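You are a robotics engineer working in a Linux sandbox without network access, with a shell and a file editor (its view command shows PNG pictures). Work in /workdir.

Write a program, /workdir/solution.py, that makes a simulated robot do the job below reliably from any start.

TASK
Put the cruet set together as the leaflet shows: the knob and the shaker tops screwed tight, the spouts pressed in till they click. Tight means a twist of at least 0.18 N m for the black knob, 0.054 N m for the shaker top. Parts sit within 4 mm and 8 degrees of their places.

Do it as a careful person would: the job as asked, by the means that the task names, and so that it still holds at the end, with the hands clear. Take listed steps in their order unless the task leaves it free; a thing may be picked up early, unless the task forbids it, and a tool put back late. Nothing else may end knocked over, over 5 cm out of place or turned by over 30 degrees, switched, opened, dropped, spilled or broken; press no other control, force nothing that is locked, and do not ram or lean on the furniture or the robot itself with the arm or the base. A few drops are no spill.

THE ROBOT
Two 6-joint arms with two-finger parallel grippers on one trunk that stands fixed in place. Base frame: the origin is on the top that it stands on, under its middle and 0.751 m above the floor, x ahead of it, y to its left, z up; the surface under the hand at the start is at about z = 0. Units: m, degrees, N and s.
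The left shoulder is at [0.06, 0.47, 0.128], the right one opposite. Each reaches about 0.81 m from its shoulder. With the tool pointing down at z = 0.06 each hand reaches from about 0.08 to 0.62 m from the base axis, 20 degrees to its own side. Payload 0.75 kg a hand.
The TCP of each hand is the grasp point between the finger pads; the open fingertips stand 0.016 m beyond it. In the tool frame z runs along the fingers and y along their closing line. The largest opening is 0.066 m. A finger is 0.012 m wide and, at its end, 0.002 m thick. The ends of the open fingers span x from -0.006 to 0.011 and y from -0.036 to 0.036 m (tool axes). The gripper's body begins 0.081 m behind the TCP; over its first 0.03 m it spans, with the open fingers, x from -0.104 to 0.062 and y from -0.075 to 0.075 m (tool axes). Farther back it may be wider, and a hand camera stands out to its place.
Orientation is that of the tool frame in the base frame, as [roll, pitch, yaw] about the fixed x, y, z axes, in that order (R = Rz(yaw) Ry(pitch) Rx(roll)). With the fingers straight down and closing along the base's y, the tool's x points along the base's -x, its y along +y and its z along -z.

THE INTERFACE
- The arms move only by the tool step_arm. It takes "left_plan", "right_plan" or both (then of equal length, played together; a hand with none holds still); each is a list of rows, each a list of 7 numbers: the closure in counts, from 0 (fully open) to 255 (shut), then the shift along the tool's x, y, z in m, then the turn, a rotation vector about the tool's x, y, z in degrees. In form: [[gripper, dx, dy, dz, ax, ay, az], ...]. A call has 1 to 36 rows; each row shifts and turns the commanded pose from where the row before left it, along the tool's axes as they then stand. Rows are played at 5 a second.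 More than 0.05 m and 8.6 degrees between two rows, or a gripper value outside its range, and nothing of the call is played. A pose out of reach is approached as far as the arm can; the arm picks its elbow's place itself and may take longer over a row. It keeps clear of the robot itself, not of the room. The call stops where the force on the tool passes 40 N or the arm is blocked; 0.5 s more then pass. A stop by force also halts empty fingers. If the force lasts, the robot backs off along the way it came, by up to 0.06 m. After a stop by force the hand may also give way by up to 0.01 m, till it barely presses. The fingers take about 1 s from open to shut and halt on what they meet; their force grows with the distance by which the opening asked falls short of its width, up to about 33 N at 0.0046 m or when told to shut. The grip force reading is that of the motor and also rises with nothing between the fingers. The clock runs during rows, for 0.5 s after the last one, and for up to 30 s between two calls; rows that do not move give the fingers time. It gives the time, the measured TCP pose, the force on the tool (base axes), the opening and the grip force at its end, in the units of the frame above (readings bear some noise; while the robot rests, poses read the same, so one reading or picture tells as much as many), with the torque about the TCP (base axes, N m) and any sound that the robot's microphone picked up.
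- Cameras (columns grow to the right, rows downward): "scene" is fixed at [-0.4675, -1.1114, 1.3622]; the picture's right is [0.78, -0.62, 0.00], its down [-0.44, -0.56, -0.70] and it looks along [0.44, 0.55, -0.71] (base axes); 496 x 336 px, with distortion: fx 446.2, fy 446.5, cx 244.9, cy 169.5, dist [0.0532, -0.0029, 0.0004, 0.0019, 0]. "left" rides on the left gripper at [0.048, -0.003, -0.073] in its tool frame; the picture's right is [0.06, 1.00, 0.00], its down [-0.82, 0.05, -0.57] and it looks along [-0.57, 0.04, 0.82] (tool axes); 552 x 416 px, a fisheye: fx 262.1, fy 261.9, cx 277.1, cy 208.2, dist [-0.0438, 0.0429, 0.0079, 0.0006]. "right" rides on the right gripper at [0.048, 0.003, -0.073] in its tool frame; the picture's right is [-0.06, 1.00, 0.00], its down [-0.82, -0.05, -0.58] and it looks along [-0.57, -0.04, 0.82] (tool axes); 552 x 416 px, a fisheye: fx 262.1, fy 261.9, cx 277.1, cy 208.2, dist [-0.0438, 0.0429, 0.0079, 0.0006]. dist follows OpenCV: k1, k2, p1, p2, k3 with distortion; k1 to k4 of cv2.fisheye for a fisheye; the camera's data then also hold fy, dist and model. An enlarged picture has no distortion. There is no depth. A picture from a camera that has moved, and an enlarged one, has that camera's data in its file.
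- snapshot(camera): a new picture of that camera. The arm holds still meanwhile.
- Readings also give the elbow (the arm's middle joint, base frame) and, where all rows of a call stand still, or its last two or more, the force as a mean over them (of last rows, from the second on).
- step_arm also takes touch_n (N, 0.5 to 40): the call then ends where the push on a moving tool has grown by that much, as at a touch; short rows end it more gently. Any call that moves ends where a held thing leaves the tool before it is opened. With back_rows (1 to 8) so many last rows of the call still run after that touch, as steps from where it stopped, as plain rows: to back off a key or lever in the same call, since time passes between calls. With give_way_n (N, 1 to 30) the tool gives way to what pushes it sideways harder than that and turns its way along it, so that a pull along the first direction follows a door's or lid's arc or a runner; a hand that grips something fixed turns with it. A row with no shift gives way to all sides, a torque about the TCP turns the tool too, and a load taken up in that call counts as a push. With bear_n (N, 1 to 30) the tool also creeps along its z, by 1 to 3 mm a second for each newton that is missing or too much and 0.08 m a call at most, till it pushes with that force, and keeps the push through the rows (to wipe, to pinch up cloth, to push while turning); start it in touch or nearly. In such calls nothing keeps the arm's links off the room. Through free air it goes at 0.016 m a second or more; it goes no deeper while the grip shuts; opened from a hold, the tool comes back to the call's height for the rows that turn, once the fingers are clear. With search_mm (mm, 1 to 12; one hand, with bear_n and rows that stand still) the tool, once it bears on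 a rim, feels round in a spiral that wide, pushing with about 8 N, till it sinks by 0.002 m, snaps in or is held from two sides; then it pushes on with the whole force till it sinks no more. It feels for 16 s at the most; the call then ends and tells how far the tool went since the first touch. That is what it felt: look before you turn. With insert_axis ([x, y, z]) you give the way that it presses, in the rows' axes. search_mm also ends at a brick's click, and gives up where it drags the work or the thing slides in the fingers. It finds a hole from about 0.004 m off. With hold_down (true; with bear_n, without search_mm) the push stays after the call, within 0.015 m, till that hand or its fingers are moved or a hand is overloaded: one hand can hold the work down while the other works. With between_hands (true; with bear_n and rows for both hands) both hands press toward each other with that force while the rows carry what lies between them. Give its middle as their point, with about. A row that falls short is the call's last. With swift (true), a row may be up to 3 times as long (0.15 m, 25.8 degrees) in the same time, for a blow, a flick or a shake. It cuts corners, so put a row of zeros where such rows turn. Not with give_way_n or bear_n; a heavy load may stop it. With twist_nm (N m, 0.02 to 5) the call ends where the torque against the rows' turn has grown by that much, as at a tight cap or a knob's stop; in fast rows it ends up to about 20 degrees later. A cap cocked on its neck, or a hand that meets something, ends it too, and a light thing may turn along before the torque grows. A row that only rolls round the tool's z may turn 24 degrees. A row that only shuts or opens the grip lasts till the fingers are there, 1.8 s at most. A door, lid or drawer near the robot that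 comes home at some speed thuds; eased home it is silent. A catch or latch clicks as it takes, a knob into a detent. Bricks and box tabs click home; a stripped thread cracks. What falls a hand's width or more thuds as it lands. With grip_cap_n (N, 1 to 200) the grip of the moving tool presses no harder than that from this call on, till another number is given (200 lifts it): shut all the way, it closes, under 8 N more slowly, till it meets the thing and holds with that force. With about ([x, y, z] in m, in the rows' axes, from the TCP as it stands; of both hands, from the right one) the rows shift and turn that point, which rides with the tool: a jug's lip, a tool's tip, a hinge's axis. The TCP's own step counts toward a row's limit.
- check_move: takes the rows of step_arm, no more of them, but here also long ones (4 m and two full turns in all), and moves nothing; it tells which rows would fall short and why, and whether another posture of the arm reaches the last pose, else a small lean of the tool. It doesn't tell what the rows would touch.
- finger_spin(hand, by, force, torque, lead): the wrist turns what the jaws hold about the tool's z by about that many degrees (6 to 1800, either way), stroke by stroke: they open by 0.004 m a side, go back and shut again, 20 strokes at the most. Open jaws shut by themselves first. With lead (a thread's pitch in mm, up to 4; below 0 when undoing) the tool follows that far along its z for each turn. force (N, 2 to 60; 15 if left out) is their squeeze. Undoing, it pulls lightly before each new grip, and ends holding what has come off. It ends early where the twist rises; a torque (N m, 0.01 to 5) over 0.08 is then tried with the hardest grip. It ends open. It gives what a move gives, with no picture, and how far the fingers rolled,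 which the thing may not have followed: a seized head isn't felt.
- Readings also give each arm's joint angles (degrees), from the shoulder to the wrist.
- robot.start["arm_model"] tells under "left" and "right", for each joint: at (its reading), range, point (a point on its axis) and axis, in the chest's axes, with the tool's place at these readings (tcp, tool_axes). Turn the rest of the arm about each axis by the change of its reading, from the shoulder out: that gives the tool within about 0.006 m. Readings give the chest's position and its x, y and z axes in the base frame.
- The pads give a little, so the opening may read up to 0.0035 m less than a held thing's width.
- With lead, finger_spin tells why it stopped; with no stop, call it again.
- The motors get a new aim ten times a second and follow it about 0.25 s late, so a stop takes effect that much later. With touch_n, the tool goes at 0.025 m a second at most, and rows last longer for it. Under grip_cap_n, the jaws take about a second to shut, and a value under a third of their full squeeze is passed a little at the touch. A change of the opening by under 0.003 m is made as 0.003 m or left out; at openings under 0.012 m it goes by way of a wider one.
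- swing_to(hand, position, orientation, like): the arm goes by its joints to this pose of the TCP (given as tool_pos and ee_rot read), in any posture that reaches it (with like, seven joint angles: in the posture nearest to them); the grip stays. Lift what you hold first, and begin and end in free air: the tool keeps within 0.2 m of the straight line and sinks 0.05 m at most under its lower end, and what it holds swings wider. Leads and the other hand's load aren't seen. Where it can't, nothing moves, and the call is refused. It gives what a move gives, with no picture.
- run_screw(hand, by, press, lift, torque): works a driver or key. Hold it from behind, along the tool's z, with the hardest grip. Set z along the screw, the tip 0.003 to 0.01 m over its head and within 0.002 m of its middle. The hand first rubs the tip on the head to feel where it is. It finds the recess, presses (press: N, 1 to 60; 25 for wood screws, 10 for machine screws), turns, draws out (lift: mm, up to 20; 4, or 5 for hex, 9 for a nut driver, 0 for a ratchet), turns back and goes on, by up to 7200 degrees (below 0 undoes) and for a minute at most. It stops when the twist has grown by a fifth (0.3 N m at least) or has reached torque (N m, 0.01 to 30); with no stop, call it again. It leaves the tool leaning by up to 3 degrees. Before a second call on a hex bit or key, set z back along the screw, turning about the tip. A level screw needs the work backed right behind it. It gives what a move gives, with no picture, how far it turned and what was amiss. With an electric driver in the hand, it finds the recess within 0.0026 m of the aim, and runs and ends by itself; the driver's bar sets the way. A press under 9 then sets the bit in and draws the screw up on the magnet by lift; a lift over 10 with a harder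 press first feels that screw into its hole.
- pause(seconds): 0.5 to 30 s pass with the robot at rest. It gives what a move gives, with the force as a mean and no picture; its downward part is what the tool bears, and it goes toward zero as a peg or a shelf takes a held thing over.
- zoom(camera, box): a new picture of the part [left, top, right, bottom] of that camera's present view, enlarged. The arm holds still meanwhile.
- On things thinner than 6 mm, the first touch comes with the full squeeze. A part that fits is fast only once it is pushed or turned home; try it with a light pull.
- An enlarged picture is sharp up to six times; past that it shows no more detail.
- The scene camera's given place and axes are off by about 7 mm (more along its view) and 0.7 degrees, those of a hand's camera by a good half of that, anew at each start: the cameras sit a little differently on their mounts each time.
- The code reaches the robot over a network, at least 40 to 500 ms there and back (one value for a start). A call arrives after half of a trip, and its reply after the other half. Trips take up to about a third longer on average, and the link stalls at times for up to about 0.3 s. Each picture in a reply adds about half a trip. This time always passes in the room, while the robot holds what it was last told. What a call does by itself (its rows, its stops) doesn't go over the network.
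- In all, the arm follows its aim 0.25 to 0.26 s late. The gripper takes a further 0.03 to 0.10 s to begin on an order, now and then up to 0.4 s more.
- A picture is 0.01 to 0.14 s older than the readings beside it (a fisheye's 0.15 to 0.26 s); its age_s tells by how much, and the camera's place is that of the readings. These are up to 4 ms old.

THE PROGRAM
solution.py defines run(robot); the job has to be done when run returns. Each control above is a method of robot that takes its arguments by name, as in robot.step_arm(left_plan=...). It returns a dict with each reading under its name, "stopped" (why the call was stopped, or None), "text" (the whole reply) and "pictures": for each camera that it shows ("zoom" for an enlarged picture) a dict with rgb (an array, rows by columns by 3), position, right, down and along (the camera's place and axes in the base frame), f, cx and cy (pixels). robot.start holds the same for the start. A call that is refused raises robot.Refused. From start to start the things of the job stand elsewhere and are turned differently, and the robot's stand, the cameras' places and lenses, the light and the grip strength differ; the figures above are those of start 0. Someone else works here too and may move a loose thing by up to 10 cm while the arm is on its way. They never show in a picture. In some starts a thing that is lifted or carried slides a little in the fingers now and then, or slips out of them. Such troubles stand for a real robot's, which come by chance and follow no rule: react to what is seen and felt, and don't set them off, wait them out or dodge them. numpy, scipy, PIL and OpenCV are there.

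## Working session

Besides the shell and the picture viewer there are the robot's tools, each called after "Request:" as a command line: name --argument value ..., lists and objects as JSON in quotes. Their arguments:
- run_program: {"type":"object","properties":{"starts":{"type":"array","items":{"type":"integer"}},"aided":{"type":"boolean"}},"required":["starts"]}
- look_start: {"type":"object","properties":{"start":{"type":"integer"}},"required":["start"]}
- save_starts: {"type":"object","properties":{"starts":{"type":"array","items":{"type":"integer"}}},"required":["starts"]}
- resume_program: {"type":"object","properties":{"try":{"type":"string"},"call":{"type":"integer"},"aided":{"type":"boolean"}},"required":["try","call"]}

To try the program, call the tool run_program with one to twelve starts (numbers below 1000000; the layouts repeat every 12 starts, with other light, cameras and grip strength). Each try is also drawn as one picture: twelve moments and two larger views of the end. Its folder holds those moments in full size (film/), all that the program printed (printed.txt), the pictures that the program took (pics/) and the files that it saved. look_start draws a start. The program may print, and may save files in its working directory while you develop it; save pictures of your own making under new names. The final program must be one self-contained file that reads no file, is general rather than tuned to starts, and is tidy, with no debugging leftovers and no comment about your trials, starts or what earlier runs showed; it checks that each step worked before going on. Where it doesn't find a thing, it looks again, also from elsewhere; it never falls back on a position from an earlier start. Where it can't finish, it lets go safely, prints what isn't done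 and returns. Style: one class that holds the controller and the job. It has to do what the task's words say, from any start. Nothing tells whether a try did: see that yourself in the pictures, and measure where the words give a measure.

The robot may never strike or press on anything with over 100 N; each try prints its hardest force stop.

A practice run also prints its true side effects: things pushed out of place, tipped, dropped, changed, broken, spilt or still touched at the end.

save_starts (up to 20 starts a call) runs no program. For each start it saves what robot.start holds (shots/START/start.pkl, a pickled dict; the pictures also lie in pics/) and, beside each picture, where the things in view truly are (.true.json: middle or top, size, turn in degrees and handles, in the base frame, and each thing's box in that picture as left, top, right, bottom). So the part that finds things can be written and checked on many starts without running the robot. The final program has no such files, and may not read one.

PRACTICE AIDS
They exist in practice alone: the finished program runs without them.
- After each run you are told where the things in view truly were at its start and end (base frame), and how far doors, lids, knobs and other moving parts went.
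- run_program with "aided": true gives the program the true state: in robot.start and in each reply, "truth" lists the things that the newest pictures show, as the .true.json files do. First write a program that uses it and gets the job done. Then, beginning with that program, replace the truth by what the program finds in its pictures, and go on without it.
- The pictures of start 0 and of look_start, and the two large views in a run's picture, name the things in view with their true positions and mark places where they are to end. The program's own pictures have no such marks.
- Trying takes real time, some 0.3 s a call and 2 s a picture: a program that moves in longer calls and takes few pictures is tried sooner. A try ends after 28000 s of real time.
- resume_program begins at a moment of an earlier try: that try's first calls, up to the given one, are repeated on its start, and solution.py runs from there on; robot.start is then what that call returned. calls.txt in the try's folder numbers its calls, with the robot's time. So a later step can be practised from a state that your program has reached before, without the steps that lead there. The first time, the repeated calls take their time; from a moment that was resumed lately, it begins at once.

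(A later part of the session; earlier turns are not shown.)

```bash
cd /workdir; grep -E 'INJECT|lower|circle|SETBACK|=====|stroke |seen|inspect set' runs/058_start78/out.txt | cut -c1-150
```

```text
[936 2254s c1] ===== top 1 0
[942 2276s c3]    inspect set merit 0.47 lead 0.00 sup 0.68 d [-0.1  0.4 -0.1] tilt 0 
[965 2334s c8] INJECT 0
[967 2337s c8]   lower to 4.7 short 4.0 off [-0.1 -1.1] F [0.1, 0.7, 9.4]
[968 2340s c8]   circle 1.0 at 4.2 short 3.7 off [-0.8 -0.6] F [1.3, -3.1, 2.4]
[969 2343s c8]   circle 1.0 at 4.0 short 0.7 off [-1.3 -1.8] F [-1.6, 2.2, 0.9]
[972 2351s c9]   strokes left lean 30 h 10 touch 9 stroke 155
[981 2370s c9]   stroke 155 [0, -3] off [ 0.4  1.3 -1.1] Fz 5.1
[989 2387s c9]   stroke 155 [6, -4] off [-1.6  0.6 -1.7] Fz 5.5
[997 2404s c9]   stroke 155 [-2, -8] off [ 0.7 -0.2 -0.6] Fz 4.7
[1007 2422s c9]   stroke 155 [5, -7] off [-0.7 -0.7  0.1] Fz 4.5
[1020 2445s c9]   stroke 155 [2, 0, 7, -10, -5, 10, 5] off [1.2 0.5 0.9] Fz 17.2
[1033 2467s c9]   stroke 155 [2, 15, 23, 18, 11, 8, 7] off [-0.8  1.3 -1.1] Fz 16.4
[1044 2487s c9]   stroke 105 [1, 17, 32, 20, 12] off [-0.8  1.6 -1.2] Fz 11.4
[1048 2495s c10]   seen height -2.6
[1048 2495s c10] ===== top 2 0
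[1052 2503s c12]    inspect set merit 0.43 lead 0.00 sup 0.66 d [-0.2  2.1 -0.7] tilt 0 
[1071 2545s c15] INJECT 120
[1074 2548s c15]   lower to 5.3 short 4.3 off [-0.1 -2.8] F [-2.0, 0.7, 8.5]
[1075 2552s c15]   circle 1.0 at 5.1 short 2.1 off [ 0.6 -0.9] F [-1.2, 3.1, 2.0]
[1076 2555s c15]   circle 1.0 at 4.0 short 3.0 off [ 1.2 -0.6] F [-0.6, 3.2, 2.0]
[1079 2563s c16]   stroke 15 [4] off [-0.7 -0.4 -0.2] Fz 1.5
[1081 2565s c16]   strokes left lean 30 h 10 touch 9 stroke 145
[1081 2565s c17] SETBACK no free way for the left arm @ fit_part>screw_tight>reach_for>travel
[1084 2572s c17] ===== top 2 1
[1088 2583s c18]    inspect set merit 0.39 lead 0.00 sup 0.66 d [ 0.2  0.6 -0.9] tilt 0 
[1091 2590s c19]   seen height 5.9
[1091 2590s c20]   strokes left lean 30 h 10 touch 9 stroke 145
[1103 2623s c20]   stroke 145 [3, 4] off [-0.6  1.9 -1.3] Fz 7.8
[1111 2639s c21]   stroke 145 [4, -3] off [-1.   0.9 -0.9] Fz 7.7
[1122 2659s c21]   stroke 145 [0, 6, 8, 1, 1] off [-1.2  2.2 -2.3] Fz 16.6
[1135 2681s c21]   stroke 145 [-1, 7, 11, 9, 2, 0, -4] off [-1.   0.8 -1.6] Fz 19.6
[1148 2703s c21]   stroke 145 [-2, 2, 6, 5, -7, 1, 9] off [ 0.6  0.9 -2.2] Fz 18.4
[1161 2725s c21]   stroke 145 [-4, 15, 21, 21, -8, 21, 22] off [-0.5  2.5 -1.8] Fz 19.6
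[1177 2750s c21]   stroke 145 [6, 16, 20, 23, 24, 8, 4] off [-0.7  0.5 -3. ] Fz 14.3
[1190 2772s c21]   stroke 145 [-3, 15, 13, 23, 21, 19, 7] off [-0.3 -0.5 -0.8] Fz 15.9
[1199 2788s c21]   stroke 30 [0, 14, 16] off [-0.2 -0.4  1.5] Fz 14.3
[1203 2795s c22]   seen height -2.8
[1203 2795s c22] ===== top 3 0
[1207 2804s c23]    inspect set merit 0.42 lead 0.00 sup 0.65 d [-1.3  2.1 -0.3] tilt 0 
[1228 2851s c27] INJECT 240
[1232 2856s c27]   lower to 5.5 short 3.2 off [ 0.5 -2.1] F [-1.1, 0.2, 8.9]
[1233 2859s c27]   circle 1.0 at 4.3 short 4.6 off [ 0.3 -1.8] F [-1.3, 4.6, 3.4]
[1234 2862s c27]   circle 1.6 at 4.3 short 4.5 off [ 0.9 -1.2] F [-1.4, 3.0, 4.0]
[1235 2866s c27]   circle 2.2 at 4.3 short 4.6 off [ 0.5 -2.5] F [1.1, -4.8, 1.6]
[1236 2869s c27]   circle 2.8 at 4.3 short 4.7 off [ 1.2 -1.9] F [0.8, -4.9, 2.1]
[1237 2872s c27]   circle 3.4 at 3.3 short 5.6 off [ 1.6 -3.2] F [1.4, -4.6, 3.0]
[1238 2875s c27]   circle 1.8 at 0.8 short 8.0 off [ 1.7 -2.9] F [0.6, -4.9, 4.8]
[1239 2878s c27]   circle 4.0 at 3.3 short 5.6 off [ 2. -2.] F [-0.6, 2.0, 4.6]
[1240 2881s c27]   circle 2.6 at 0.8 short 7.6 off [ 1.9 -2.9] F [-0.2, 3.6, 4.8]
[1241 2884s c27]   circle 1.0 at 4.0 short 4.7 off [ 1.3 -0.1] F [0.0, 2.2, 2.0]
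[1242 2887s c27]   circle 1.8 at 4.0 short 4.5 off [ 0.7 -1. ] F [1.1, -4.7, 2.1]
[1243 2890s c27]   circle 2.6 at 4.0 short 2.6 off [1.9 0. ] F [2.0, -3.6, 0.9]
[1246 2897s c28]   strokes right lean 30 h 10 touch 9 stroke 145
[1256 2926s c28]   stroke 145 [-7, -5] off [-0.8 -0.4 -1.3] Fz 3.7
[1264 2942s c28]   stroke 145 [1, -3] off [ 0.8  0.4 -0.2] Fz 4.3
[1273 2959s c29]   stroke 145 [-7, -5] off [ 0.8 -0.6 -1.3] Fz 4.6
[1281 2976s c29]   stroke 145 [2, 1] off [ 0.2 -0.9  0.2] Fz 3.3
[1292 2996s c29]   stroke 145 [-4, -1, 0, 1, 0] off [-1.  -1.1 -1.1] Fz 15.4
[1305 3018s c29]   stroke 145 [-2, 0, -5, 4, -1, -2, 3] off [ 0.2  0.1 -0.1] Fz 13.4
[1318 3040s c29]   stroke 145 [-3, 4, 10, 3, 3, -14, -9] off [-2.2 -1.1  0. ] Fz 14.3
[1328 3057s c29]   stroke 60 [0, 10, 4, 8] off [-0.2 -0.6 -1.2] Fz 17.1
[1332 3065s c29]   seen height -0.6
```

```bash
cd /workdir && cat src/a_head.py && sed -n 1,164p src/b_motion.py
```

```text
"""Assemble the cruet set with two soft arms and their hand cameras."""
import itertools
from types import SimpleNamespace as Record

import cv2
import numpy as np
from scipy import ndimage
from scipy.sparse import coo_matrix
from scipy.sparse.csgraph import connected_components
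from scipy.spatial.distance import cdist
from scipy.spatial.transform import Rotation

MM = 1e-3
DEG = np.pi / 180
EX, EY, UP = np.eye(3)
HANDS = ("left", "right")

# Arm geometry. Joint angles are kept in the right arm's sign convention.
SIDE = {"left": 1.0, "right": -1.0}
JOINT_SIGNS = {"left": np.array([-1.0, 1, 1, -1, 1, -1]), "right": np.ones(6)}
NOMINAL = {hand: Record(shoulder=np.array([0.06, 0.47 * SIDE[hand], 0.1279]), tilt=np.eye(3)) for hand in HANDS}
UPPER_ARM = np.array([0.05955, 0.0, 0.3])
FOREARM = 0.3
HAND_LENGTH = 0.1997
JOINT_LOW = np.array([-150, -95, 27, -140, 14, -166]) * DEG
JOINT_HIGH = np.array([150, 66, 168, 140, 120, 166]) * DEG
FULL_OPENING = 0.066
FINGERTIP = 0.016
PAD_CENTRE = 0.003
CAMERA_PLACE = {"left": np.array([48.41, -2.72, -74.25]) * MM, "right": np.array([47.67, 2.52, -72.42]) * MM}
CAMERA_TURN = {"left": np.array([-28.08, -26.42, 83.62]) * DEG, "right": np.array([-26.9, -28.51, 90.19]) * DEG}

# Usual size of an arm's errors: joint offsets, shift and turn of its camera, shift and tilt of its base.
ERROR_SIZES = np.r_[np.array([1.0, 0.5, 0.5, 2.5, 1.8, 2.5]) * DEG, np.array([6, 3, 6]) * MM, [0.23 * DEG] * 3,
                    np.array([3, 1.5, 2]) * MM, np.array([0.15, 0.6]) * DEG]

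# Servo model: stiffness (N m/rad), dry friction (as an angle) and its growth with load.
STIFFNESS = np.array([43.0, 265.0, 238.0, 50.0, 150.0, 10.4])
FRICTION = np.array([0.19, 0.32, 0.35, 0.19, 0.21, 0.17]) * DEG
LOAD_FRICTION = np.array([0.0, 0.32, 0.08, 0.0, 0.0, 0.0])
LINK_MASSES = (0.79, 0.32, 0.52)
PUSH_RATE = 2.5

# Survey poses: TCP x, y, z, then the tool's heading and lean in degrees.
SURVEY = {
    "left": [(0.21, 0.03, 0.26, 50, -20), (0.15, 0.16, 0.24, 70, -20), (0.40, 0.28, 0.20, 10, 25),
             (0.27, 0.42, 0.23, -30, -25), (0.44, 0.11, 0.21, -120, 40), (0.17, 0.15, 0.26, -140, -25),
             (0.33, 0.16, 0.22, -160, -20), (0.26, 0.36, 0.21, -120, -20), (0.28, 0.38, 0.20, -90, -5)],
    "right": [(0.17, -0.17, 0.26, 10, -25), (0.15, -0.28, 0.21, 10, 35), (0.39, -0.32, 0.21, -140, -15),
              (0.23, -0.43, 0.25, -20, -25), (0.20, -0.42, 0.27, 10, -10), (0.33, -0.20, 0.23, 70, 50),
              (0.37, -0.19, 0.18, -170, -25), (0.35, -0.09, 0.25, 130, -25), (0.35, -0.49, 0.24, 40, -25)],
}
# Poses that show the table beside the robot and beyond the boards, where a thing may have rolled to.
OUTSKIRTS = {hand: [(x, y * side, z, yaw * side, lean) for x, y, z, yaw, lean in (
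    (0.14, 0.22, 0.22, 175, -5), (0.12, 0.17, 0.24, 140, 0), (0.04, 0.25, 0.24, -150, -10), (-0.06, 0.25, 0.24, -90, -25),
    (-0.08, 0.27, 0.24, -20, -25), (0.44, 0.46, 0.21, 20, -5), (0.3, 0.45, 0.22, 80, -15), (0.5, 0.45, 0.21, -60, -15),
    (0.57, 0.53, 0.2, 45, 5), (0.58, 0.42, 0.2, 70, 10))]
    for hand, side in SIDE.items()}
# The parts of the table that are searched: lowest and highest x, lowest and highest y.
WORK_AREA, WHOLE_TABLE = (0.04, 0.56, -0.58, 0.58), (-0.12, 0.8, -0.86, 0.62)


def unit(v):
    v = np.asarray(v, float)
    return v / np.maximum(np.linalg.norm(v, axis=-1, keepdims=True), 1e-12)


def norm(v):
    return np.sqrt(np.einsum("...i,...i->...", v, v))


def dot(a, b):
    return np.einsum("...i,...i->...", a, b)


def angle_between(a, b):
    return np.arccos(np.clip(dot(unit(a), unit(b)), -1, 1))


def turn(vector):
    """Rotation matrices of rotation vectors."""
    vector = np.asarray(vector, float)
    return Rotation.from_rotvec(vector.reshape(-1, 3)).as_matrix().reshape(vector.shape + (3,))


def turn_vector(matrix):
    return Rotation.from_matrix(matrix.reshape(-1, 3, 3)).as_rotvec().reshape(matrix.shape[:-1])


def turn_about(axis, angle):
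    """Rotation matrices about coordinate axis 0, 1 or 2."""
    cos, sin = np.cos(angle), np.sin(angle)
    matrix = np.zeros(np.shape(angle) + (3, 3))
    i, j = (axis + 1) % 3, (axis + 2) % 3
    matrix[..., axis, axis] = 1
    matrix[..., i, i] = matrix[..., j, j] = cos
    matrix[..., j, i], matrix[..., i, j] = sin, -sin
    return matrix


def turn_onto(a, b):
    """The shortest rotation that takes direction a to direction b."""
    axis = np.cross(a, b)
    if norm(axis) < 1e-9:
        axis = frame_along(a)[:, 0]
    return turn(unit(axis) * angle_between(a, b))


def frame_along(axis):
    """A frame whose z is the given axis and whose x is level."""
    axis = unit(axis)
    x = unit(np.cross(UP, axis) + 1e-6 * EX)
    y = unit(np.cross(axis, x))
    return np.stack([np.cross(y, axis), y, axis], -1)


def apply(matrix, vector):
    return np.einsum("...ij,...j->...i", matrix, vector)


def skew(v):
    return np.cross(np.eye(3), v[..., None, :])


def heading(angle):
    return np.stack([np.cos(angle), np.sin(angle), np.zeros_like(angle)], -1)


def tool_frame(yaw, lean):
    """A tool that leans from straight down toward a heading, with its camera underneath."""
    return turn_about(2, yaw) @ turn_about(1, -lean) @ np.diag([-1.0, 1.0, -1.0])


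def arm_frames(arm, q):
    """TCP position and frame, joint axes and a point on each axis."""
    q = np.asarray(q, float)
    waist = arm.tilt @ turn_about(2, q[..., 0])
    upper = waist @ turn_about(1, q[..., 1])
    fore = upper @ turn_about(1, q[..., 2])
    rolled = fore @ turn_about(2, q[..., 3])
    pitched = rolled @ turn_about(1, q[..., 4])
    tool = pitched @ turn_about(2, q[..., 5])
    elbow = arm.shoulder + upper @ UPPER_ARM
    wrist = elbow + FOREARM * fore[..., 2]
    shoulder = np.broadcast_to(arm.shoulder, elbow.shape)
    axes = [waist[..., 2], waist[..., 1], waist[..., 1], fore[..., 2], rolled[..., 1], tool[..., 2]]
    points = [shoulder, shoulder, elbow, wrist, wrist, wrist]
    return wrist + HAND_LENGTH * tool[..., 2], tool, np.stack(axes, -2), np.stack(points, -2)


def forward(arm, q):
    return arm_frames(arm, q)[:2]


def jacobian(arm, q, point):
    _, _, axes, points = arm_frames(arm, q)
    return np.vstack([np.cross(axes, point - points).T, axes.T])


def inverse(arm, position, frame):
    """Joint angles for TCP poses, and how far they stay inside the joint limits."""
    wrist = (position - HAND_LENGTH * frame[..., 2] - arm.shoulder) @ arm.tilt
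    upper, bend = norm(UPPER_ARM), np.arctan2(UPPER_ARM[0], UPPER_ARM[2])
    cos = np.clip((dot(wrist, wrist) - upper ** 2 - FOREARM ** 2) / (2 * upper * FOREARM), -1, 1)
    elbow = np.arccos(cos)
    waist = np.arctan2(wrist[..., 1], wrist[..., 0])
    shoulder = (np.arctan2(norm(wrist[..., :2]), wrist[..., 2]) - bend
                - np.arctan2(FOREARM * np.sin(elbow), upper + FOREARM * cos))
    fore = arm.tilt @ turn_about(2, waist) @ turn_about(1, shoulder + elbow + bend)
    rest = np.swapaxes(fore, -1, -2) @ frame
    q = np.stack([waist, shoulder, elbow + bend, np.arctan2(rest[..., 1, 2], rest[..., 0, 2]),
                  np.arccos(np.clip(rest[..., 2, 2], -1, 1)),
                  np.arctan2(rest[..., 2, 1], -rest[..., 2, 0])], -1)
    return q, np.minimum(q - JOINT_LOW, JOINT_HIGH - q).min(-1)


def project(view, points):
    """Pixels at which base-frame points appear."""
    local = (points - view.centre) @ view.frame
    if view.dist is None:
        scale = 1 / np.maximum(local[..., 2], 1e-6)
    else:
        radius = norm(local[..., :2]) + 1e-12
        angle = np.arctan2(radius, local[..., 2])
        scale = angle * np.polyval(view.dist, angle ** 2) / radius
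    return local[..., :2] * scale[..., None] * view.focal + view.middle


def bearings(view, pixels):
    """Unit rays through pixels, in the camera's frame."""
    flat = (np.asarray(pixels, float) - view.middle) / view.focal
    if view.dist is None:
        return unit(np.concatenate([flat, np.ones_like(flat[..., :1])], -1))
    radius = norm(flat) + 1e-12
    angles = np.linspace(0, 1.6, 400)
    angle = np.interp(radius, angles * np.polyval(view.dist, angles ** 2), angles)
    return np.concatenate([flat * (np.sin(angle) / radius)[..., None], np.cos(angle)[..., None]], -1)


class Setback(Exception):
    """A step went wrong in a way that calls for another look and another try."""


class CruetAssembler:
    """Controller for both arms, and the assembly job."""

    def __init__(self, robot):
        self.robot = robot
        self.reply = robot.start
        self.random = np.random.default_rng(0)
        self.things = {}
        self.fitted = []
        self.fixtures = SURROUNDS
        self.unseen = UNSEEN
        self.setbacks = 0
        self.arms = [Record(name=hand, nominal=NOMINAL[hand], mount=(CAMERA_PLACE[hand], turn(CAMERA_TURN[hand])),
                            drift=np.zeros((6, 2)), doubt=np.tile(np.diag([(0.3 * DEG) ** 2, 0.1]), (6, 1, 1)),
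                            closure=0, held=None, push=0.0, guard=GUARD_MARGIN) for hand in HANDS]
        for arm, other in zip(self.arms, self.arms[::-1]):
            arm.other = other
            self.set_errors(arm, np.zeros(len(ERROR_SIZES)))
            self.take_readings(arm)
            self.lose_anchor(arm)
        for arm in self.arms:
            arm.lens = self.make_view(arm, robot.start["pictures"][arm.name])

    # ------------------------------------------------------------------ readings

    def call(self, name, **arguments):
        try:
            reply = getattr(self.robot, name)(**arguments)
        except self.robot.Refused as refusal:
            raise Setback("%s was refused: %s" % (name, refusal)) from None
        if "left_tool_pos" in reply:
            self.reply = reply
            for arm in self.arms:
                self.take_readings(arm)
        return reply

    @staticmethod
    def reconcile(arm, angles, position, frame, weights):
        """Joint angles that agree best with rounded angles and a rounded TCP pose."""
        origin, attitude = forward(arm.nominal, angles)
        weights = np.repeat(weights, 3)
        gap = np.r_[position - origin, turn_vector(frame @ attitude.T)]
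        rows = np.vstack([jacobian(arm.nominal, angles, origin) * weights[:, None], np.eye(6)])
        return angles + np.linalg.lstsq(rows, np.r_[gap * weights, np.zeros(6)], rcond=None)[0]

    def take_readings(self, arm):
        hand, reply = arm.name, self.reply
        angles = np.delete(reply[hand + "_joint angles"], 2) * DEG * JOINT_SIGNS[hand]
        frame = Rotation.from_euler("xyz", reply[hand + "_ee_rot"], degrees=True).as_matrix()
        arm.reading = self.reconcile(arm, angles, reply[hand + "_tool_pos"], frame, [6.0, 0.6])
        arm.opening = reply[hand + "_gripper_width"]
        if arm.held:
            position, frame = self.pose(arm)
            arm.held.thing.position, arm.held.thing.frame = position + frame @ arm.held.position, frame @ arm.held.frame

    def hold(self, arm, thing):
        """Note that a hand has a thing, and how that sits in it now."""
        position, frame = self.pose(arm)
        arm.held = Record(thing=thing, position=(thing.position - position) @ frame, frame=frame.T @ thing.frame, engaged=False)

    @staticmethod
    def joints(arm):
        return arm.reading + arm.errors[:6]

    def pose(self, arm):
        return forward(arm, self.joints(arm))

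    def holder_of(self, thing):
        return next((arm for arm in self.arms if arm.held and arm.held.thing is thing), None)

    def whim(self):
        """A random bonus that makes a plan come out differently after a setback."""
        return self.random.normal(0, 0.15 * min(self.setbacks, 3))

    # ------------------------------------------------------------------ servoing

    @staticmethod
    def servo_lag(arm, q):
        """Sag of each joint under gravity and the tool's downward push, and half its friction band."""
        position, frame, axes, points = arm_frames(arm, q)
        masses = LINK_MASSES + ((arm.held.thing.shape.mass if arm.held else 0) - arm.push / 9.81,)
        centres = (points[2], points[3], points[3] + 0.1 * frame[:, 2], position)
        torque = sum(-9.81 * mass * np.cross(axes, centre - points)[:, 2] * (np.arange(6) < carriers)
                     for mass, centre, carriers in zip(masses, centres, (2, 3, 6, 6)))
        sag = torque / STIFFNESS
        return sag, FRICTION + LOAD_FRICTION * abs(sag)

    def command_for(self, arm, reading):
        sag, band = self.servo_lag(arm, reading)
        return reading - sag - arm.drift[:, 0] + arm.direction * band * (1 + arm.drift[:, 1])

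    def learn_lag(self, arm, travelled):
        """Kalman update of each joint's offset and friction from where it came to rest."""
        surprise = self.command_for(arm, arm.reading) - arm.command
        row = np.stack([np.ones(6), -arm.direction * self.servo_lag(arm, arm.reading)[1]], 1)
        arm.doubt[:, 0, 0] += (0.25 * DEG) ** 2 * min(1.0, 0.08 + travelled / (15 * DEG))
        spread = apply(arm.doubt, row)
        gain = spread / (dot(row, spread) + (0.13 * DEG) ** 2)[:, None]
        arm.drift += gain * np.clip(surprise, -DEG, DEG)[:, None]
        arm.drift[:, 1] = np.clip(arm.drift[:, 1], -0.7, 1.0)
        arm.doubt -= gain[:, :, None] * spread[:, None, :]

    def lose_anchor(self, arm):
        """The robot has changed the commanded pose by itself: estimate it."""
        arm.direction, arm.push = np.zeros(6), 0.0
        arm.command = self.command_for(arm, arm.reading)
        arm.anchored = False

    def anchor(self, arm):
        """Make the commanded pose known again; only in free air."""
        if arm.anchored:
            return
        position, frame = forward(arm.nominal, arm.command)
        angles = Rotation.from_matrix(frame).as_euler("xyz", degrees=True)
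        try:
            self.call("swing_to", hand=arm.name, position=position.tolist(), orientation=angles.tolist(),
                      like=list(self.reply[arm.name + "_joint angles"]))
        except Setback:
            return
        arm.anchored = True
        arm.drift[:, 0] = 0
        arm.doubt[:, 0, 0] = (0.3 * DEG) ** 2

    def rows_for(self, arm, path, push):
        """step_arm rows that take the true joints along a path, allowing for sag and friction."""
        rows, expected = [], arm.reading
        for q in [path[0]] * int(max(push - arm.push, (arm.push - push) / 2) / PUSH_RATE) + list(path):
            arm.push += np.clip(push - arm.push, -2 * PUSH_RATE, PUSH_RATE)
            move = q - arm.errors[:6] - expected
            moving = abs(move) > 0.05 * DEG
            arm.direction = np.where(moving, np.sign(move), arm.direction)
            expected = expected + move * moving
            command = self.command_for(arm, expected)
            for pieces in itertools.count(1):
                positions, frames = forward(arm.nominal, np.linspace(arm.command, command, pieces + 1))
                back = np.swapaxes(frames[:-1], 1, 2)
                shifts, turns = apply(back, np.diff(positions, axis=0)), turn_vector(back @ frames[1:]) / DEG
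                if norm(shifts).max() < 0.049 and norm(turns).max() < 8.5:
                    break
            rows += [[arm.closure] + row for row in np.hstack([shifts, turns]).tolist()]
            arm.command = command
        return rows

    def send(self, arm, rows, **options):
        """Play rows; tells whether all of them ran."""
        for first in range(0, len(rows), 36):
            reply = self.call("step_arm", **{arm.name + "_plan": rows[first:first + 36]}, **options)
            if reply["stopped"] or "out of reach" in reply["text"]:
                self.lose_anchor(arm)
                arm.other.anchored = False
                arm.guard += 3 * MM * ("robot's body" in reply["text"])
                return False
        return True

    @staticmethod
    def still_rows(arm, count):
        return [[arm.closure] + [0.0] * 6] * count
```

```bash
cd /workdir && cat src/*.py > /tmp/final.py && cat > lint.py <<'E'
import ast,re,sys,collections,builtins
s=open(sys.argv[1]).read(); t=ast.parse(s)
loads=collections.Counter(); attrs=collections.Counter()
for n in ast.walk(t):
    if isinstance(n,ast.Name) and isinstance(n.ctx,ast.Load): loads[n.id]+=1
    if isinstance(n,ast.Attribute) and isinstance(n.ctx,ast.Load): attrs[n.attr]+=1
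top=set()
for n in t.body:
    if isinstance(n,(ast.FunctionDef,ast.ClassDef)): top.add(n.name)
    elif isinstance(n,(ast.Import,ast.ImportFrom)): top|={a.asname or a.name for a in n.names}
    else: top|={m.id for m in ast.walk(n) if isinstance(m,ast.Name) and isinstance(m.ctx,ast.Store)}
print('unused top',[x for x in top if not loads[x]])
for c in t.body:
    if isinstance(c,ast.ClassDef): print(c.name,'unused methods',[f.name for f in c.body if isinstance(f,ast.FunctionDef) and not attrs[f.name]])
fs=[f for n in t.body for f in ([n] if isinstance(n,ast.FunctionDef) else n.body if isinstance(n,ast.ClassDef) else []) if isinstance(f,ast.FunctionDef)]
for f in fs:
    st={m.id for m in ast.walk(f) if isinstance(m,ast.Name) and isinstance(m.ctx,ast.Store)}|{a.arg for a in ast.walk(f) if isinstance(a,ast.arg)}|{g.name for g in ast.walk(f) if isinstance(g,(ast.FunctionDef,ast.ExceptHandler)) and g is not f and g.name}
    ld={m.id for m in ast.walk(f) if isinstance(m,ast.Name) and isinstance(m.ctx,ast.Load)}
    if u:=st-ld-{'_'}: print(f.name,'unused',u)
    if u:=ld-st-top-set(dir(builtins)): print(f.name,'UNDEFINED',u)
stored={n.attr for n in ast.walk(t) if isinstance(n,ast.Attribute) and isinstance(n.ctx,ast.Store)}|{k.arg for n in ast.walk(t) if isinstance(n,ast.Call) and getattr(n.func,'id','')=='Record' for k in n.keywords if k.arg}
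print('attrs never read',[a for a in stored if not attrs[a]])
print('long lines',[(i+1,len(l)) for i,l in enumerate(s.split('\n')) if len(l)>135])
E
python3 lint.py /tmp/final.py; grep -n -i -E '#.*(trial|start [0-9]|run|earlier|showed|measured|tried|debug|todo)' /tmp/final.py | cut -c1-200; grep -n -E 'open\(|print\(|pickle|import ' /tmp/final.py
```

```text
unused top ['EY', 'run', 'TRAY_FLOOR']
Setback unused methods []
CruetAssembler unused methods ['__init__']
height_over unused {'self'}
attrs never read ['profile']
long lines [(427, 141), (433, 141), (482, 147), (587, 139), (1390, 143), (1583, 142), (1727, 143), (2233, 138), (2282, 170)]
2:import itertools
3:from types import SimpleNamespace as Record
5:import cv2
6:import numpy as np
7:from scipy import ndimage
8:from scipy.sparse import coo_matrix
9:from scipy.sparse.csgraph import connected_components
10:from scipy.spatial.distance import cdist
11:from scipy.spatial.transform import Rotation
2434:                print("The %s is tight at %.2f N m." % (stroke.arm.held.thing.name, np.mean(twists)))
2675:        print("Setback:", setback)
2693:            print("Giving up (%s). Not in place: %s." % (setback, ", ".join(self.to_do())))
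2697:            print("The hands could not be brought clear.")
```

```bash
cd /workdir && sed -n 1,318p src/a_x_shapes.py
```

```text
def ring(radius, height, spacing, at=(0, 0)):
    """Points, tangents and outward directions round a level circle (mm)."""
    count = max(int(2 * np.pi * radius / spacing), 10)
    outward = heading(np.arange(count) * 2 * np.pi / count)
    return np.r_[at, height] + radius * outward, np.cross(UP, outward), outward


def edge_rows(points, tangents, face, other_face, crease, concave=False):
    """Edge samples: point, tangent, both faces' normals, weight as a crease, and concavity."""
    columns = [np.broadcast_to(part, points.shape) for part in (points * MM, tangents, face, other_face)]
    return np.hstack(columns + [np.tile([crease, concave], (len(points), 1))])


def box_edges(low, high, spacing, inward=False, standing=True):
    """The top and bottom edges of a box (mm), or those of a recess."""
    corners = np.array([low[:2], (high[0], low[1]), high[:2], (low[0], high[1])], float)
    rows = []
    for start, end in zip(corners, np.roll(corners, -1, 0)):
        count = max(int(norm(end - start) / spacing), 1)
        line = start + (np.arange(count)[:, None] + 0.5) / count * (end - start)
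        tangent = unit(np.r_[end - start, 0])
        side = np.cross(tangent, UP) * (-1 if inward else 1)
        rows.append(edge_rows(np.c_[line, np.full(count, high[2])], tangent, side, UP, 0.7))
        rows.append(edge_rows(np.c_[line, np.full(count, low[2])], tangent, side, UP if standing else -UP, 0.7, standing))
    return np.vstack(rows)


def hole_edges(radius, bottom, top, spacing, at):
    """Both rims of a hole in a plate that is seen from above."""
    points, tangents, outward = ring(radius, top, spacing, at)
    return np.vstack([edge_rows(points, tangents, -outward, UP, 0.7),
                      edge_rows(points - (top - bottom) * UP, tangents, -outward, UP, 0.7, True)])


def turned_surface(profile, spacing, colours=()):
    """Edge, limb and skin samples of a profile (radius, height) turned about z."""
    profile = np.array(profile, float)
    sides = np.diff(profile, axis=0)
    normals = unit(sides[:, ::-1] * [1, -1])
    edges, limbs, skin = [], [np.zeros((0, 4))], []
    for (radius, height), before, after in zip(profile[1:], normals, normals[1:]):
        points, tangents, outward = ring(radius, height, spacing)
        faces = [normal[0] * outward + normal[1] * UP for normal in (before, after)]
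        concave = before[0] * after[1] < before[1] * after[0]
        edges.append(edge_rows(points, tangents, *faces, 0.7 * (before @ after < 0.6), concave))
    for start, side, normal in zip(profile, sides, normals):
        count = int(norm(side) / spacing + 0.5)
        if normal[0] > 0.05 and count:
            along = start + (np.arange(count)[:, None] + 0.5) / count * side
            limbs.append(np.c_[along * MM, np.tile(normal, (count, 1))])
        count = int(norm(side) / (2 * spacing)) + 1
        for radius, height in start + (np.arange(count)[:, None] + 0.5) / count * side:
            for tint, (_, low, high) in enumerate(colours):
                if normal[0] > -0.5 and low <= height <= high:
                    points, _, outward = ring(radius, height, 2 * spacing)
                    area = 2 * np.pi * radius * norm(side) / count / len(points) * MM ** 2
                    skin.append(np.c_[points * MM, normal[0] * outward + normal[1] * UP,
                                      np.tile([area, tint], (len(points), 1))])
    return np.vstack(edges), np.vstack(limbs), np.vstack(skin or [np.zeros((0, 8))])


def finish_shape(shape):
    """Add what follows from a shape's solids: its middle, reach and a filling of balls."""
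    shape.solids = np.array(shape.solids)
    extent = shape.solids[:, 12:15] + shape.solids[:, 15:].max(1)[:, None] * [1, 1, 0]
    low, high = (shape.solids[:, :3] - extent).min(0), (shape.solids[:, :3] + extent).max(0)
    shape.middle, shape.height = (low + high) / 2, high[2]
    shape.reach = norm(shape.edges[:, :3] - shape.middle).max()
    balls = []
    for solid in shape.solids:
        centre, half, radius = solid[:3], solid[12:15], solid[15:].max()
        if radius:
            size = min(radius * 0.5, half[2])
            for height in np.linspace(size - half[2], half[2] - size, int(half[2] / max(size, 0.006) * 1.2) + 1):
                girth = np.interp(height, [-half[2], half[2]], solid[15:])
                around = heading(np.arange(8) * np.pi / 4) * (girth - size) if radius > 0.005 else np.zeros((1, 3))
                balls += [np.r_[centre + point + height * UP, size if radius > 0.005 else radius] for point in around]
        else:
            size = half.min()
            grid = [np.linspace(size - h, h - size, int((h - size) / 0.011) + 1) for h in half]
            balls += [np.r_[centre + point, size] for point in itertools.product(*grid)]
    shape.balls = np.array(balls)
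    shape.hull = shape.edges[:, :3] if shape.turned else np.array(list(itertools.product(*zip(low, high))))
    return shape


def turned_shape(name, colours, profile, solids, spacing, mass, **traits):
    """A turned part; colours is one tint, or a list of bands (tint, from height, to height)."""
    colours = [(colours, 0, 200)] if isinstance(colours, str) else colours
    edges, limbs, skin = turned_surface(profile, spacing, colours)
    return finish_shape(Record(name=name, tints=[band[0] for band in colours], edges=edges, limbs=limbs, skin=skin, turned=True,
                               profile=np.array(profile) * MM, solids=[cone(*row) for row in solids],
                               spacing=spacing * MM, mass=mass, **traits))


def flat_shape(name, tint, edges, solids, spacing, mass, skin, post=None):
    """A part with straight edges, and perhaps a turned post on its z axis."""
    limbs = np.zeros((0, 4))
    if post:
        rings, limbs, _ = turned_surface(post, 2.5)
        edges = edges + [rings]
    skin = np.array([(x * MM, y * MM, z * MM, 0, 0, 1, (3 * spacing * MM) ** 2, 0) for x, y, z in skin])
    return finish_shape(Record(name=name, tints=(tint,), edges=np.vstack(edges), limbs=limbs, skin=skin,
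                               turned=False, solids=solids, spacing=spacing * MM, mass=mass))


def bottle_shape(name, tint):
    return turned_shape(name, [(tint, 0, 35), (tint, 58, 108)], [(0, 0), (20, 0), (22, 2), (22, 73), (21.3, 76.5), (12.2, 93.2), (12.2, 107),
                                        (11.2, 108), (8.4, 108), (8.4, 100)],
                        [(0, 75, 22), (75, 93, 22, 12.2), (93, 108, 12.2)], 3.5, 0.1)


def caster_shape(name, tint):
    return turned_shape(name, [(tint, 0, 36), (tint, 54, 68)], [(0, 0), (16, 0), (18, 2), (18, 56), (17.3, 57.6), (15.5, 58.3), (13.4, 58.3),
                                        (13.4, 68), (0, 68)], [(0, 58, 18), (58, 68, 13.4)], 3.0, 0.06)


def tube_shape(name, tint, radius, height, spacing):
    return turned_shape(name, tint, [(4.6, 3), (4.6, 0), (radius, 0), (radius, height), (4.6, height), (4.6, height - 3)],
                        [(0, height, radius)], spacing, 0.02)


# The stand and the rack have their origin under the rod, x toward the back and y to the left.
TRAY_FLOOR = 0.014
RACK_PLATE = 0.032
RACK_HOLES = {"oil": (22, 70, 22.8), "vinegar": (22, -70, 22.8), "salt": (-50, 78, 18.8), "pepper": (-50, 26, 18.8),
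              "sugar": (-50, -26, 18.8), "pot": (-50, -78, 18.8)}
SHAPES = {shape.name: shape for shape in (
    flat_shape("stand", "wood",
               [box_edges((-87, -120, 0), (63, 120, 20), 6), box_edges((-80, -113, 14), (56, 113, 20), 6, True)],
               [box((-87, -120, 0), (63, 120, 14)), box((-87, -120, 14), (-80, 120, 20)), box((56, -120, 14), (63, 120, 20)),
                box((-87, -120, 14), (63, -113, 20)), box((-87, 113, 14), (63, 120, 20)), cone(14, 182, 4)], 6, 0.35,
               itertools.product(range(-66, 50, 18), range(-99, 100, 18), [14]),
               post=[(4, 14), (4, 167), (3.8, 168), (3.8, 180.5), (2.7, 182), (0, 182)]),
    flat_shape("rack", "steel",
               [box_edges((-79, -112, 28), (55, 112, 32), 5, standing=False)]
               + [hole_edges(radius, 28, 32, 4, (x, y)) for x, y, radius in RACK_HOLES.values()],
               [box((-79, -112, 28), (55, 112, 32)), cone(32, 52, 12)]
               + [cone(0, 28, 4, at=(x, y)) for x in (-73, 49) for y in (-106, 106)], 5, 0.2,
               itertools.product((-74, -20, -8), range(-100, 101, 20), [32]),
               post=[(20, 32), (12, 32), (12, 52), (4.7, 52), (4.7, 48)]),
    flat_shape("plain board", "board", [box_edges((-134, -134, 0), (134, 134, 10), 9)],
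               [box((-134, -134, 0), (134, 134, 10))], 9, 0, itertools.product(range(-121, 122, 27), range(-121, 122, 27), [10])),
    flat_shape("holder board", "board",
               [box_edges((-135, -114, 0), (135, 114, 10), 9), box_edges((-114, -100, 10), (-76, 100, 28), 9)],
               [box((-135, -114, 0), (135, 114, 10)), box((-114, -100, 10), (-104, 100, 28)), box((-86, -100, 10), (-76, 100, 28)),
                box((-114, -100, 10), (-76, -9, 28)), box((-114, 9, 10), (-76, 61, 28)), box((-114, 79, 10), (-76, 100, 28)),
                box((-102, -77, 28), (-99, -63, 54)), box((-91, -77, 28), (-88, -63, 54)),
                box((-99, -77, 28), (-91, -74, 54)), box((-99, -66, 28), (-91, -63, 54))],
               9, 0, itertools.product(range(-121, 122, 27), range(-100, 101, 25), [10])),
    tube_shape("stem", "wood", 11, 95, 3.0),
    tube_shape("collar", "white", 16, 10, 2.2),
    turned_shape("knob", "black", [(4, 4), (4, 0), (12, 0), (12, 10.3), (17, 14.3), (17, 29), (15.5, 32.5), (12, 34), (0, 34)],
                 [(0, 12, 12), (12, 30, 17), (30, 34, 17, 13)], 2.5, 0.03),
    bottle_shape("oil", "green"),
    bottle_shape("vinegar", "red"),
    turned_shape("spout", [("cork", 0, 11.9), ("metal", 12, 48)],
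                 [(0, 0), (6.6, 0), (8.1, 3), (8.1, 12), (12.5, 12), (12.5, 22.5), (12, 23), (4.5, 23), (2.7, 48), (0, 48)],
                 [(0, 12, 8.1), (12, 23, 12.5), (23, 48, 4.5, 2.7)], 2.0, 0.015),
    caster_shape("salt", "white"),
    caster_shape("pepper", "black"),
    caster_shape("sugar", "teal"),
    turned_shape("top", [("metal", 12, 19)], [(0, 12), (14, 12), (14, 0), (17, 0), (17, 12.6), (15.9, 14.8), (13.9, 15.7), (8.5, 17.8), (0, 18.4)],
                 [(0, 14, 17), (14, 18, 16, 8)], 2.2, 0.015),
    turned_shape("pot", "yellow", [(0, 0), (17, 0), (18, 1), (18, 46), (15, 46), (15, 36)], [(0, 46, 18)], 2.8, 0.04),
    turned_shape("liner", "blue", [(0, 0), (13, 0), (14, 1), (14, 54), (11, 54), (11, 44)], [(0, 54, 14)], 2.8, 0.02),
    turned_shape("lid", "yellow", [(4.2, 4), (4.2, 0), (9.1, 0), (10.1, 1.8), (10.1, 7), (16, 7), (16, 14.2), (15.4, 15.4),
                                      (14.1, 16), (4.2, 16), (4.2, 12)], [(0, 7, 10.1), (7, 16, 16)], 2.2, 0.01),
    turned_shape("dipper", [("scarlet", 26, 44)], [(0, 0), (1, 0), (3.3, 4.7), (3.3, 12), (2.5, 17), (2.5, 26), (7.5, 26), (7.5, 40.8),
                                                   (6.5, 43), (4.3, 44), (0, 44)],
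                 [(0, 5, 1, 3.3), (5, 26, 3.2), (26, 41, 7.5), (41, 44, 7.5, 5)], 1.8, 0.005),
)}


def outline(shape, eyes):
    """Edge samples of a shape as seen from eyes in its own frame: points, tangents, weights."""
    edges, eyes = shape.edges, eyes[:, None]
    sight = eyes - edges[:, :3]
    front, other = dot(sight, edges[:, 6:9]) > 0, dot(sight, edges[:, 9:12]) > 0
    weights = np.where(front & other, edges[:, 12], (front != other) * (1 - edges[:, 13]))
    points = [np.broadcast_to(edges[:, :3], sight.shape)]
    tangents, weights = [np.broadcast_to(edges[:, 3:6], sight.shape)], [weights]
    radius, height, outward, upward = shape.limbs.T
    cos = (radius - upward / outward * (eyes[..., 2] - height)) / (norm(eyes[..., :2]) + 1e-9)
    for sign in (-1, 1):
        radial = heading(np.arctan2(eyes[..., 1], eyes[..., 0]) + sign * np.arccos(np.clip(cos, -1, 1)))
        points.append(radial * radius[:, None] + height[:, None] * UP)
        tangents.append(outward[:, None] * UP - upward[:, None] * radial)
        weights.append((abs(cos) < 1) * np.sqrt(1 - dot(unit(eyes - points[-1]), tangents[-1]) ** 2))
    points, tangents, weights = (np.concatenate(part, 1) for part in (points, tangents, weights))
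    shown = np.nonzero(weights)
    weights[shown] *= ~hidden_by(shape.solids[shape.solids[:, 15] > 0], eyes[shown[0], 0], points[shown])
    return points, tangents, weights


def ball_grid(radius, step):
    marks = np.arange(-int(radius / step), int(radius / step) + 1) * step
    points = np.stack(np.meshgrid(marks, marks, marks, indexing="ij"), -1).reshape(-1, 3)
    return points[norm(points) <= radius]


def attitudes(tilts, step):
    """Frames whose z has one of the given tilts from upright, all round in even steps (degrees)."""
    axes = []
    for tilt in np.array(tilts) * DEG:
        count = max(int(360 * np.sin(tilt) / step + 0.5), 1)
        axes += list(heading(np.arange(count) * 2 * np.pi / count) * np.sin(tilt) + np.cos(tilt) * UP)
    return frame_along(np.array(axes))


TINT_BAND = 6 * MM
# Log brightness, log red/green and log blue/green against the scene's light parts: means, then spreads.
TINTS = {name: np.float32(row).reshape(2, 3) for name, row in {
    "white": (0.25, -0.07, 0.08, 0.22, 0.06, 0.08), "black": (-1.1, 0.04, 0.0, 0.3, 0.07, 0.1),
    "steel": (-0.07, 0.02, 0.02, 0.25, 0.06, 0.07), "metal": (-0.3, 0.02, 0.01, 0.42, 0.08, 0.1),
    "cork": (-0.35, 0.14, -0.28, 0.3, 0.06, 0.1), "wood": (-0.69, 0.29, -0.26, 0.18, 0.06, 0.1),
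    "green": (-0.5, -0.14, -0.65, 0.35, 0.08, 0.22), "red": (-0.9, 0.7, 0.0, 0.35, 0.2, 0.12),
    "scarlet": (-0.6, 0.92, -0.2, 0.3, 0.2, 0.12), "teal": (-0.3, -0.53, 0.02, 0.35, 0.18, 0.1),
    "yellow": (-0.25, 0.12, -0.88, 0.4, 0.08, 0.22), "blue": (-0.67, -0.2, 0.69, 0.35, 0.16, 0.22),
    "board": (-0.12, 0.07, -0.17, 0.28, 0.05, 0.09), "table": (-1.28, 0.33, -0.18, 0.27, 0.13, 0.13)}.items()}
BOARDS = ("plain board", "holder board")
LARGE_THINGS = ("stand", "rack")
SMALL_THINGS = ("stem", "collar", "knob", "oil", "vinegar", "spout 1", "spout 2", "salt", "pepper", "sugar",
                "top 1", "top 2", "top 3", "pot", "liner", "lid", "dipper")
LEAFLET_LEAN, LEAFLET_WIDTH = 30 * DEG, 420


def shape_of(name):
    return SHAPES[name.rstrip(" 123")]


LOOSE_ATTITUDES = attitudes((0, 20, 68, 90, 112, 160, 180), 16)
GRID_STEP = 0.005
FOOTPRINT = np.stack(np.meshgrid(range(-16, 17), range(-16, 17), [0], indexing="ij"), -1)[:, :, 0] * GRID_STEP
GRID_LEVELS = np.array([0.012, 0.021, 0.032, 0.042, 0.056])
SURE, DOUBTFUL = 0.45, 0.12
TOLD_BY_OUTLINE = {"stand": 0.58, "rack": 0.62, "set": 0.58, "stem": 0.72}
SOCKET_FLOOR = 0.028


def middle_of(thing):
    return thing.position + thing.frame @ thing.shape.middle


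def belief(shifts, turns, axes=np.eye(3)):
    """Information matrix of a pose that is known to so many mm and degrees along the given axes."""
    both = np.kron(np.eye(2), axes)
    return both @ np.diag(np.r_[np.ones(3) * shifts * MM, np.ones(3) * turns * DEG] ** -2) @ both.T


def scatter(size):
    """Covariance of a place that is known to so many mm."""
    return np.eye(3) * (size * MM) ** 2


def slack_of(view):
    """How far a picture's camera may be from where it is believed to be."""
    return np.sqrt(np.linalg.eigvalsh(view.slack)[-1])


LOOSE = belief(15, 25)
LEVEL = belief((30, 30, 2), (0.12, 0.12, 17))

# Where the pads may take each shape: from height, to height, radius (mm). A spout can be pressed in only by its nozzle.
NOZZLE_FOOT = 0.024
BOTTLE_BANDS, CASTER_BANDS = [(35, 73, 22), (94, 107, 12.2)], [(25, 56, 18)]
GRIP_BANDS = {"stand": [(150, 180, 4)], "rack": [(33, 52, 12)], "stem": [(35, 95, 11)], "collar": [(0, 10, 16)],
              "knob": [(14, 29, 17)], "oil": BOTTLE_BANDS, "vinegar": BOTTLE_BANDS, "spout": [(25, 44, 3.9), (12, 23, 12.5), (2, 12, 8.1)],
              "salt": CASTER_BANDS, "pepper": CASTER_BANDS, "sugar": CASTER_BANDS, "top": [(0, 13, 17)],
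              "pot": [(15, 46, 18)], "liner": [(20, 54, 14)], "lid": [(7, 15, 16)], "dipper": [(26, 42, 7.5)]}

# The leaflet's steps: the part, what carries it, its place on that and how deep it goes in (mm).
STEPS = {name: Record(name=name, carrier=carrier, place=np.array(place) * MM, depth=depth * MM) for name, carrier, place, depth in (
    ("rack", "stand", (0, 0, 14), 140), ("stem", "stand", (0, 0, 66), 116), ("collar", "stand", (0, 0, 161), 21),
    ("knob", "stand", (0, 0, 171), 11), ("oil", "rack", (22, 70, 0), 32), ("vinegar", "rack", (22, -70, 0), 32),
    ("spout 1", "oil", (0, 0, 96), 12), ("spout 2", "vinegar", (0, 0, 96), 12), ("salt", "rack", (-50, 78, 0), 32),
    ("pepper", "rack", (-50, 26, 0), 32), ("sugar", "rack", (-50, -26, 0), 32), ("top 1", "salt", (0, 0, 58), 10),
    ("top 2", "pepper", (0, 0, 58), 10), ("top 3", "sugar", (0, 0, 58), 10), ("pot", "rack", (-50, -78, 0), 32),
    ("liner", "pot", (0, 0, 5), 41), ("lid", "liner", (0, 0, 47), 7), ("dipper", "lid", (0, 0, -10), 26))}
HOVER = 0.007
PICK_PLAY, RELEASE_PLAY = 0.006, 0.004
# Room for taking a thing, from ample to tight: the fingers' play round it, and what they keep from other things.
AMPLE, NARROW, TIGHT = (PICK_PLAY, 1.5 * MM), (0.004, 0.3 * MM), (0.0025, -MM)


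def grasp_options(shape):
    """Ways to hold a shape across its axis: the tool's lean, its pose for yaw 0, the width, and the length of pad in touch."""
    options = []
    for low, high, radius in GRIP_BANDS[shape.name]:
        line = np.arange(low + 0.5, high)
        heights = np.arange(high + 2, low, -max(2.5, (high - low) / 5))
        for lean, height, depth in itertools.product(range(-165, 181, 15), heights, (11, 5)):
            frame = tool_frame(0.0, lean * DEG)
            position = (height * UP - frame @ [PAD_CENTRE / MM * (lean % 180 != 0), 0, depth]) * MM
            x, _, z = ((line[:, None] * UP - position / MM) @ frame).T
            touch = ((z < 16) & (z > -4) & (abs(x - 3.5) < 5 + 0.25 * (16 - z))).sum()
            balls = hand_balls((2 * radius + 2) * MM)
            gap = distance_to(shape.solids, position + balls[:, :3] @ frame.T, 0.05) - balls[:, 3]
            inside = (shape.hull - position) @ frame
            if touch >= 6 and gap.min() > -0.5 * MM and gap[2 * len(FINGER_BALLS):].min() > 0.006:
                options.append(Record(lean=lean, position=position, frame=frame, width=2 * radius * MM, touch=touch * MM,
                                      play=PICK_PLAY, height=height * MM, retreat=min(FINGERTIP - inside[:, 2].min(), 0.045) + 0.008))
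    return options


def spun(grasp, yaw):
    """A grasp turned round the thing's axis."""
    spin = turn_about(2, yaw)
    return Record(**{**vars(grasp), "position": spin @ grasp.position, "frame": spin @ grasp.frame})


def swept_balls(grasp, play):
    """Balls, in the thing's frame, of a hand that shuts on it or opens and backs away."""
    balls = np.vstack([hand_balls(grasp.width)] + [hand_balls(grasp.width + 2 * play) - [0, 0, back, 0] for back in (0, 0.015, 0.04)])
    balls[:, :3] = grasp.position + balls[:, :3] @ grasp.frame.T
    return balls
```

```bash
cd /workdir && awk 'length>130 {print FILENAME":"FNR": "$0}' src/[b-z]*.py src/a_[hw]*.py
```

```text
src/b_motion.py:281:         for up, way, (x, y, delay) in itertools.product((0, 0.02, 0.04, 0.07, 0.11), (yaw, yaw - np.sign(yaw) * 2 * np.pi), detours):
src/c_vision.py:149:         strength = (here >= before) * (here > after) * here ** 2 / (here ** 2 + 0.06 ** 2 + 2 * askew ** 2 + 0.1 * change.max(1)[:, None] ** 2)
src/c_vision.py:246:                       shifts=[(sight.shift, sight.slack) for sight in sights], support=tally[:, 0].sum() / (tally[:, 1].sum() + 3),
src/c_where.py:95:                 guesses = [Record(shape=shape, position=centre, frame=frame) for frame in frames[k] @ turn_about(2, np.arange(4) * np.pi / 2)]
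src/c_where.py:134:         scores = np.array(scores) * (distance_to(np.vstack([ROBOT_SOLIDS[1:], self.fixtures]), points * [1, 1, 0.5], 0.02) > 0.015)
src/c_where.py:150:         columns = centre * [1, 1, 0] + np.multiply.outer((0.3, 1), shape.reach * heading(np.arange(8) * np.pi / 4)).reshape(-1, 1, 3)
src/c_where.py:208:         """Look for things anywhere in a grid's pictures; the best fits take their places first, unsure ones after a close look."""
src/c_where.py:239:         solid = box((depth - 2, middles.min() - LEAFLET_WIDTH / 2 - 5, foot), (depth + 200, middles.max() + LEAFLET_WIDTH / 2 + 5, foot + 315))
src/d_survey.py:23:                 self.find_things(wanted, self.table_grid(views, area, [name for name in known if name in self.things]), sure, refuted)
src/e_grasp.py:44:         """The worth of a grasp by itself. A spout is pressed by its nozzle, and the hand's camera should see the dipper's stalk."""
src/e_grasp.py:76:             grasp.arm, grasp.play, grasp.merit = arm, (room or AMPLE)[0], row.max() + self.liking(thing.shape, grasp) + self.whim()
src/f_handle.py:200:         if not thing.shape.turned and (leaning := [other for other in others if self.overlap(other, self.solids_of(thing)) > -0.002]):
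src/f_handle.py:304:         thing.position, thing.frame = np.r_[thing.position[:2], position[2]], turn_onto(thing.frame[:, 2], frame[:, 2]) @ thing.frame
src/f_handle.py:314:             frame = frame_along(heading(self.random.uniform(0, 2 * np.pi))) if lying else turn_about(2, self.random.uniform(0, 2 * np.pi))
src/f_handle.py:317:             if frame is not None and self.overlap(Record(shape=shape, position=position + 0.006 * UP, frame=frame), solids) < -0.004:
src/f_handle.py:363:                 if fit.support > (0.53 if part.shape.turned else 0.4) and np.linalg.eigvalsh(lever @ fit.spread @ lever.T).max() < (0.65 * MM) ** 2 and camera is not arm:
src/g_screw.py:54:         room = self.stroke_room(Record(name=part.name, shape=part.shape, position=lower, frame=part.frame), self.present_grasp(arm))
```

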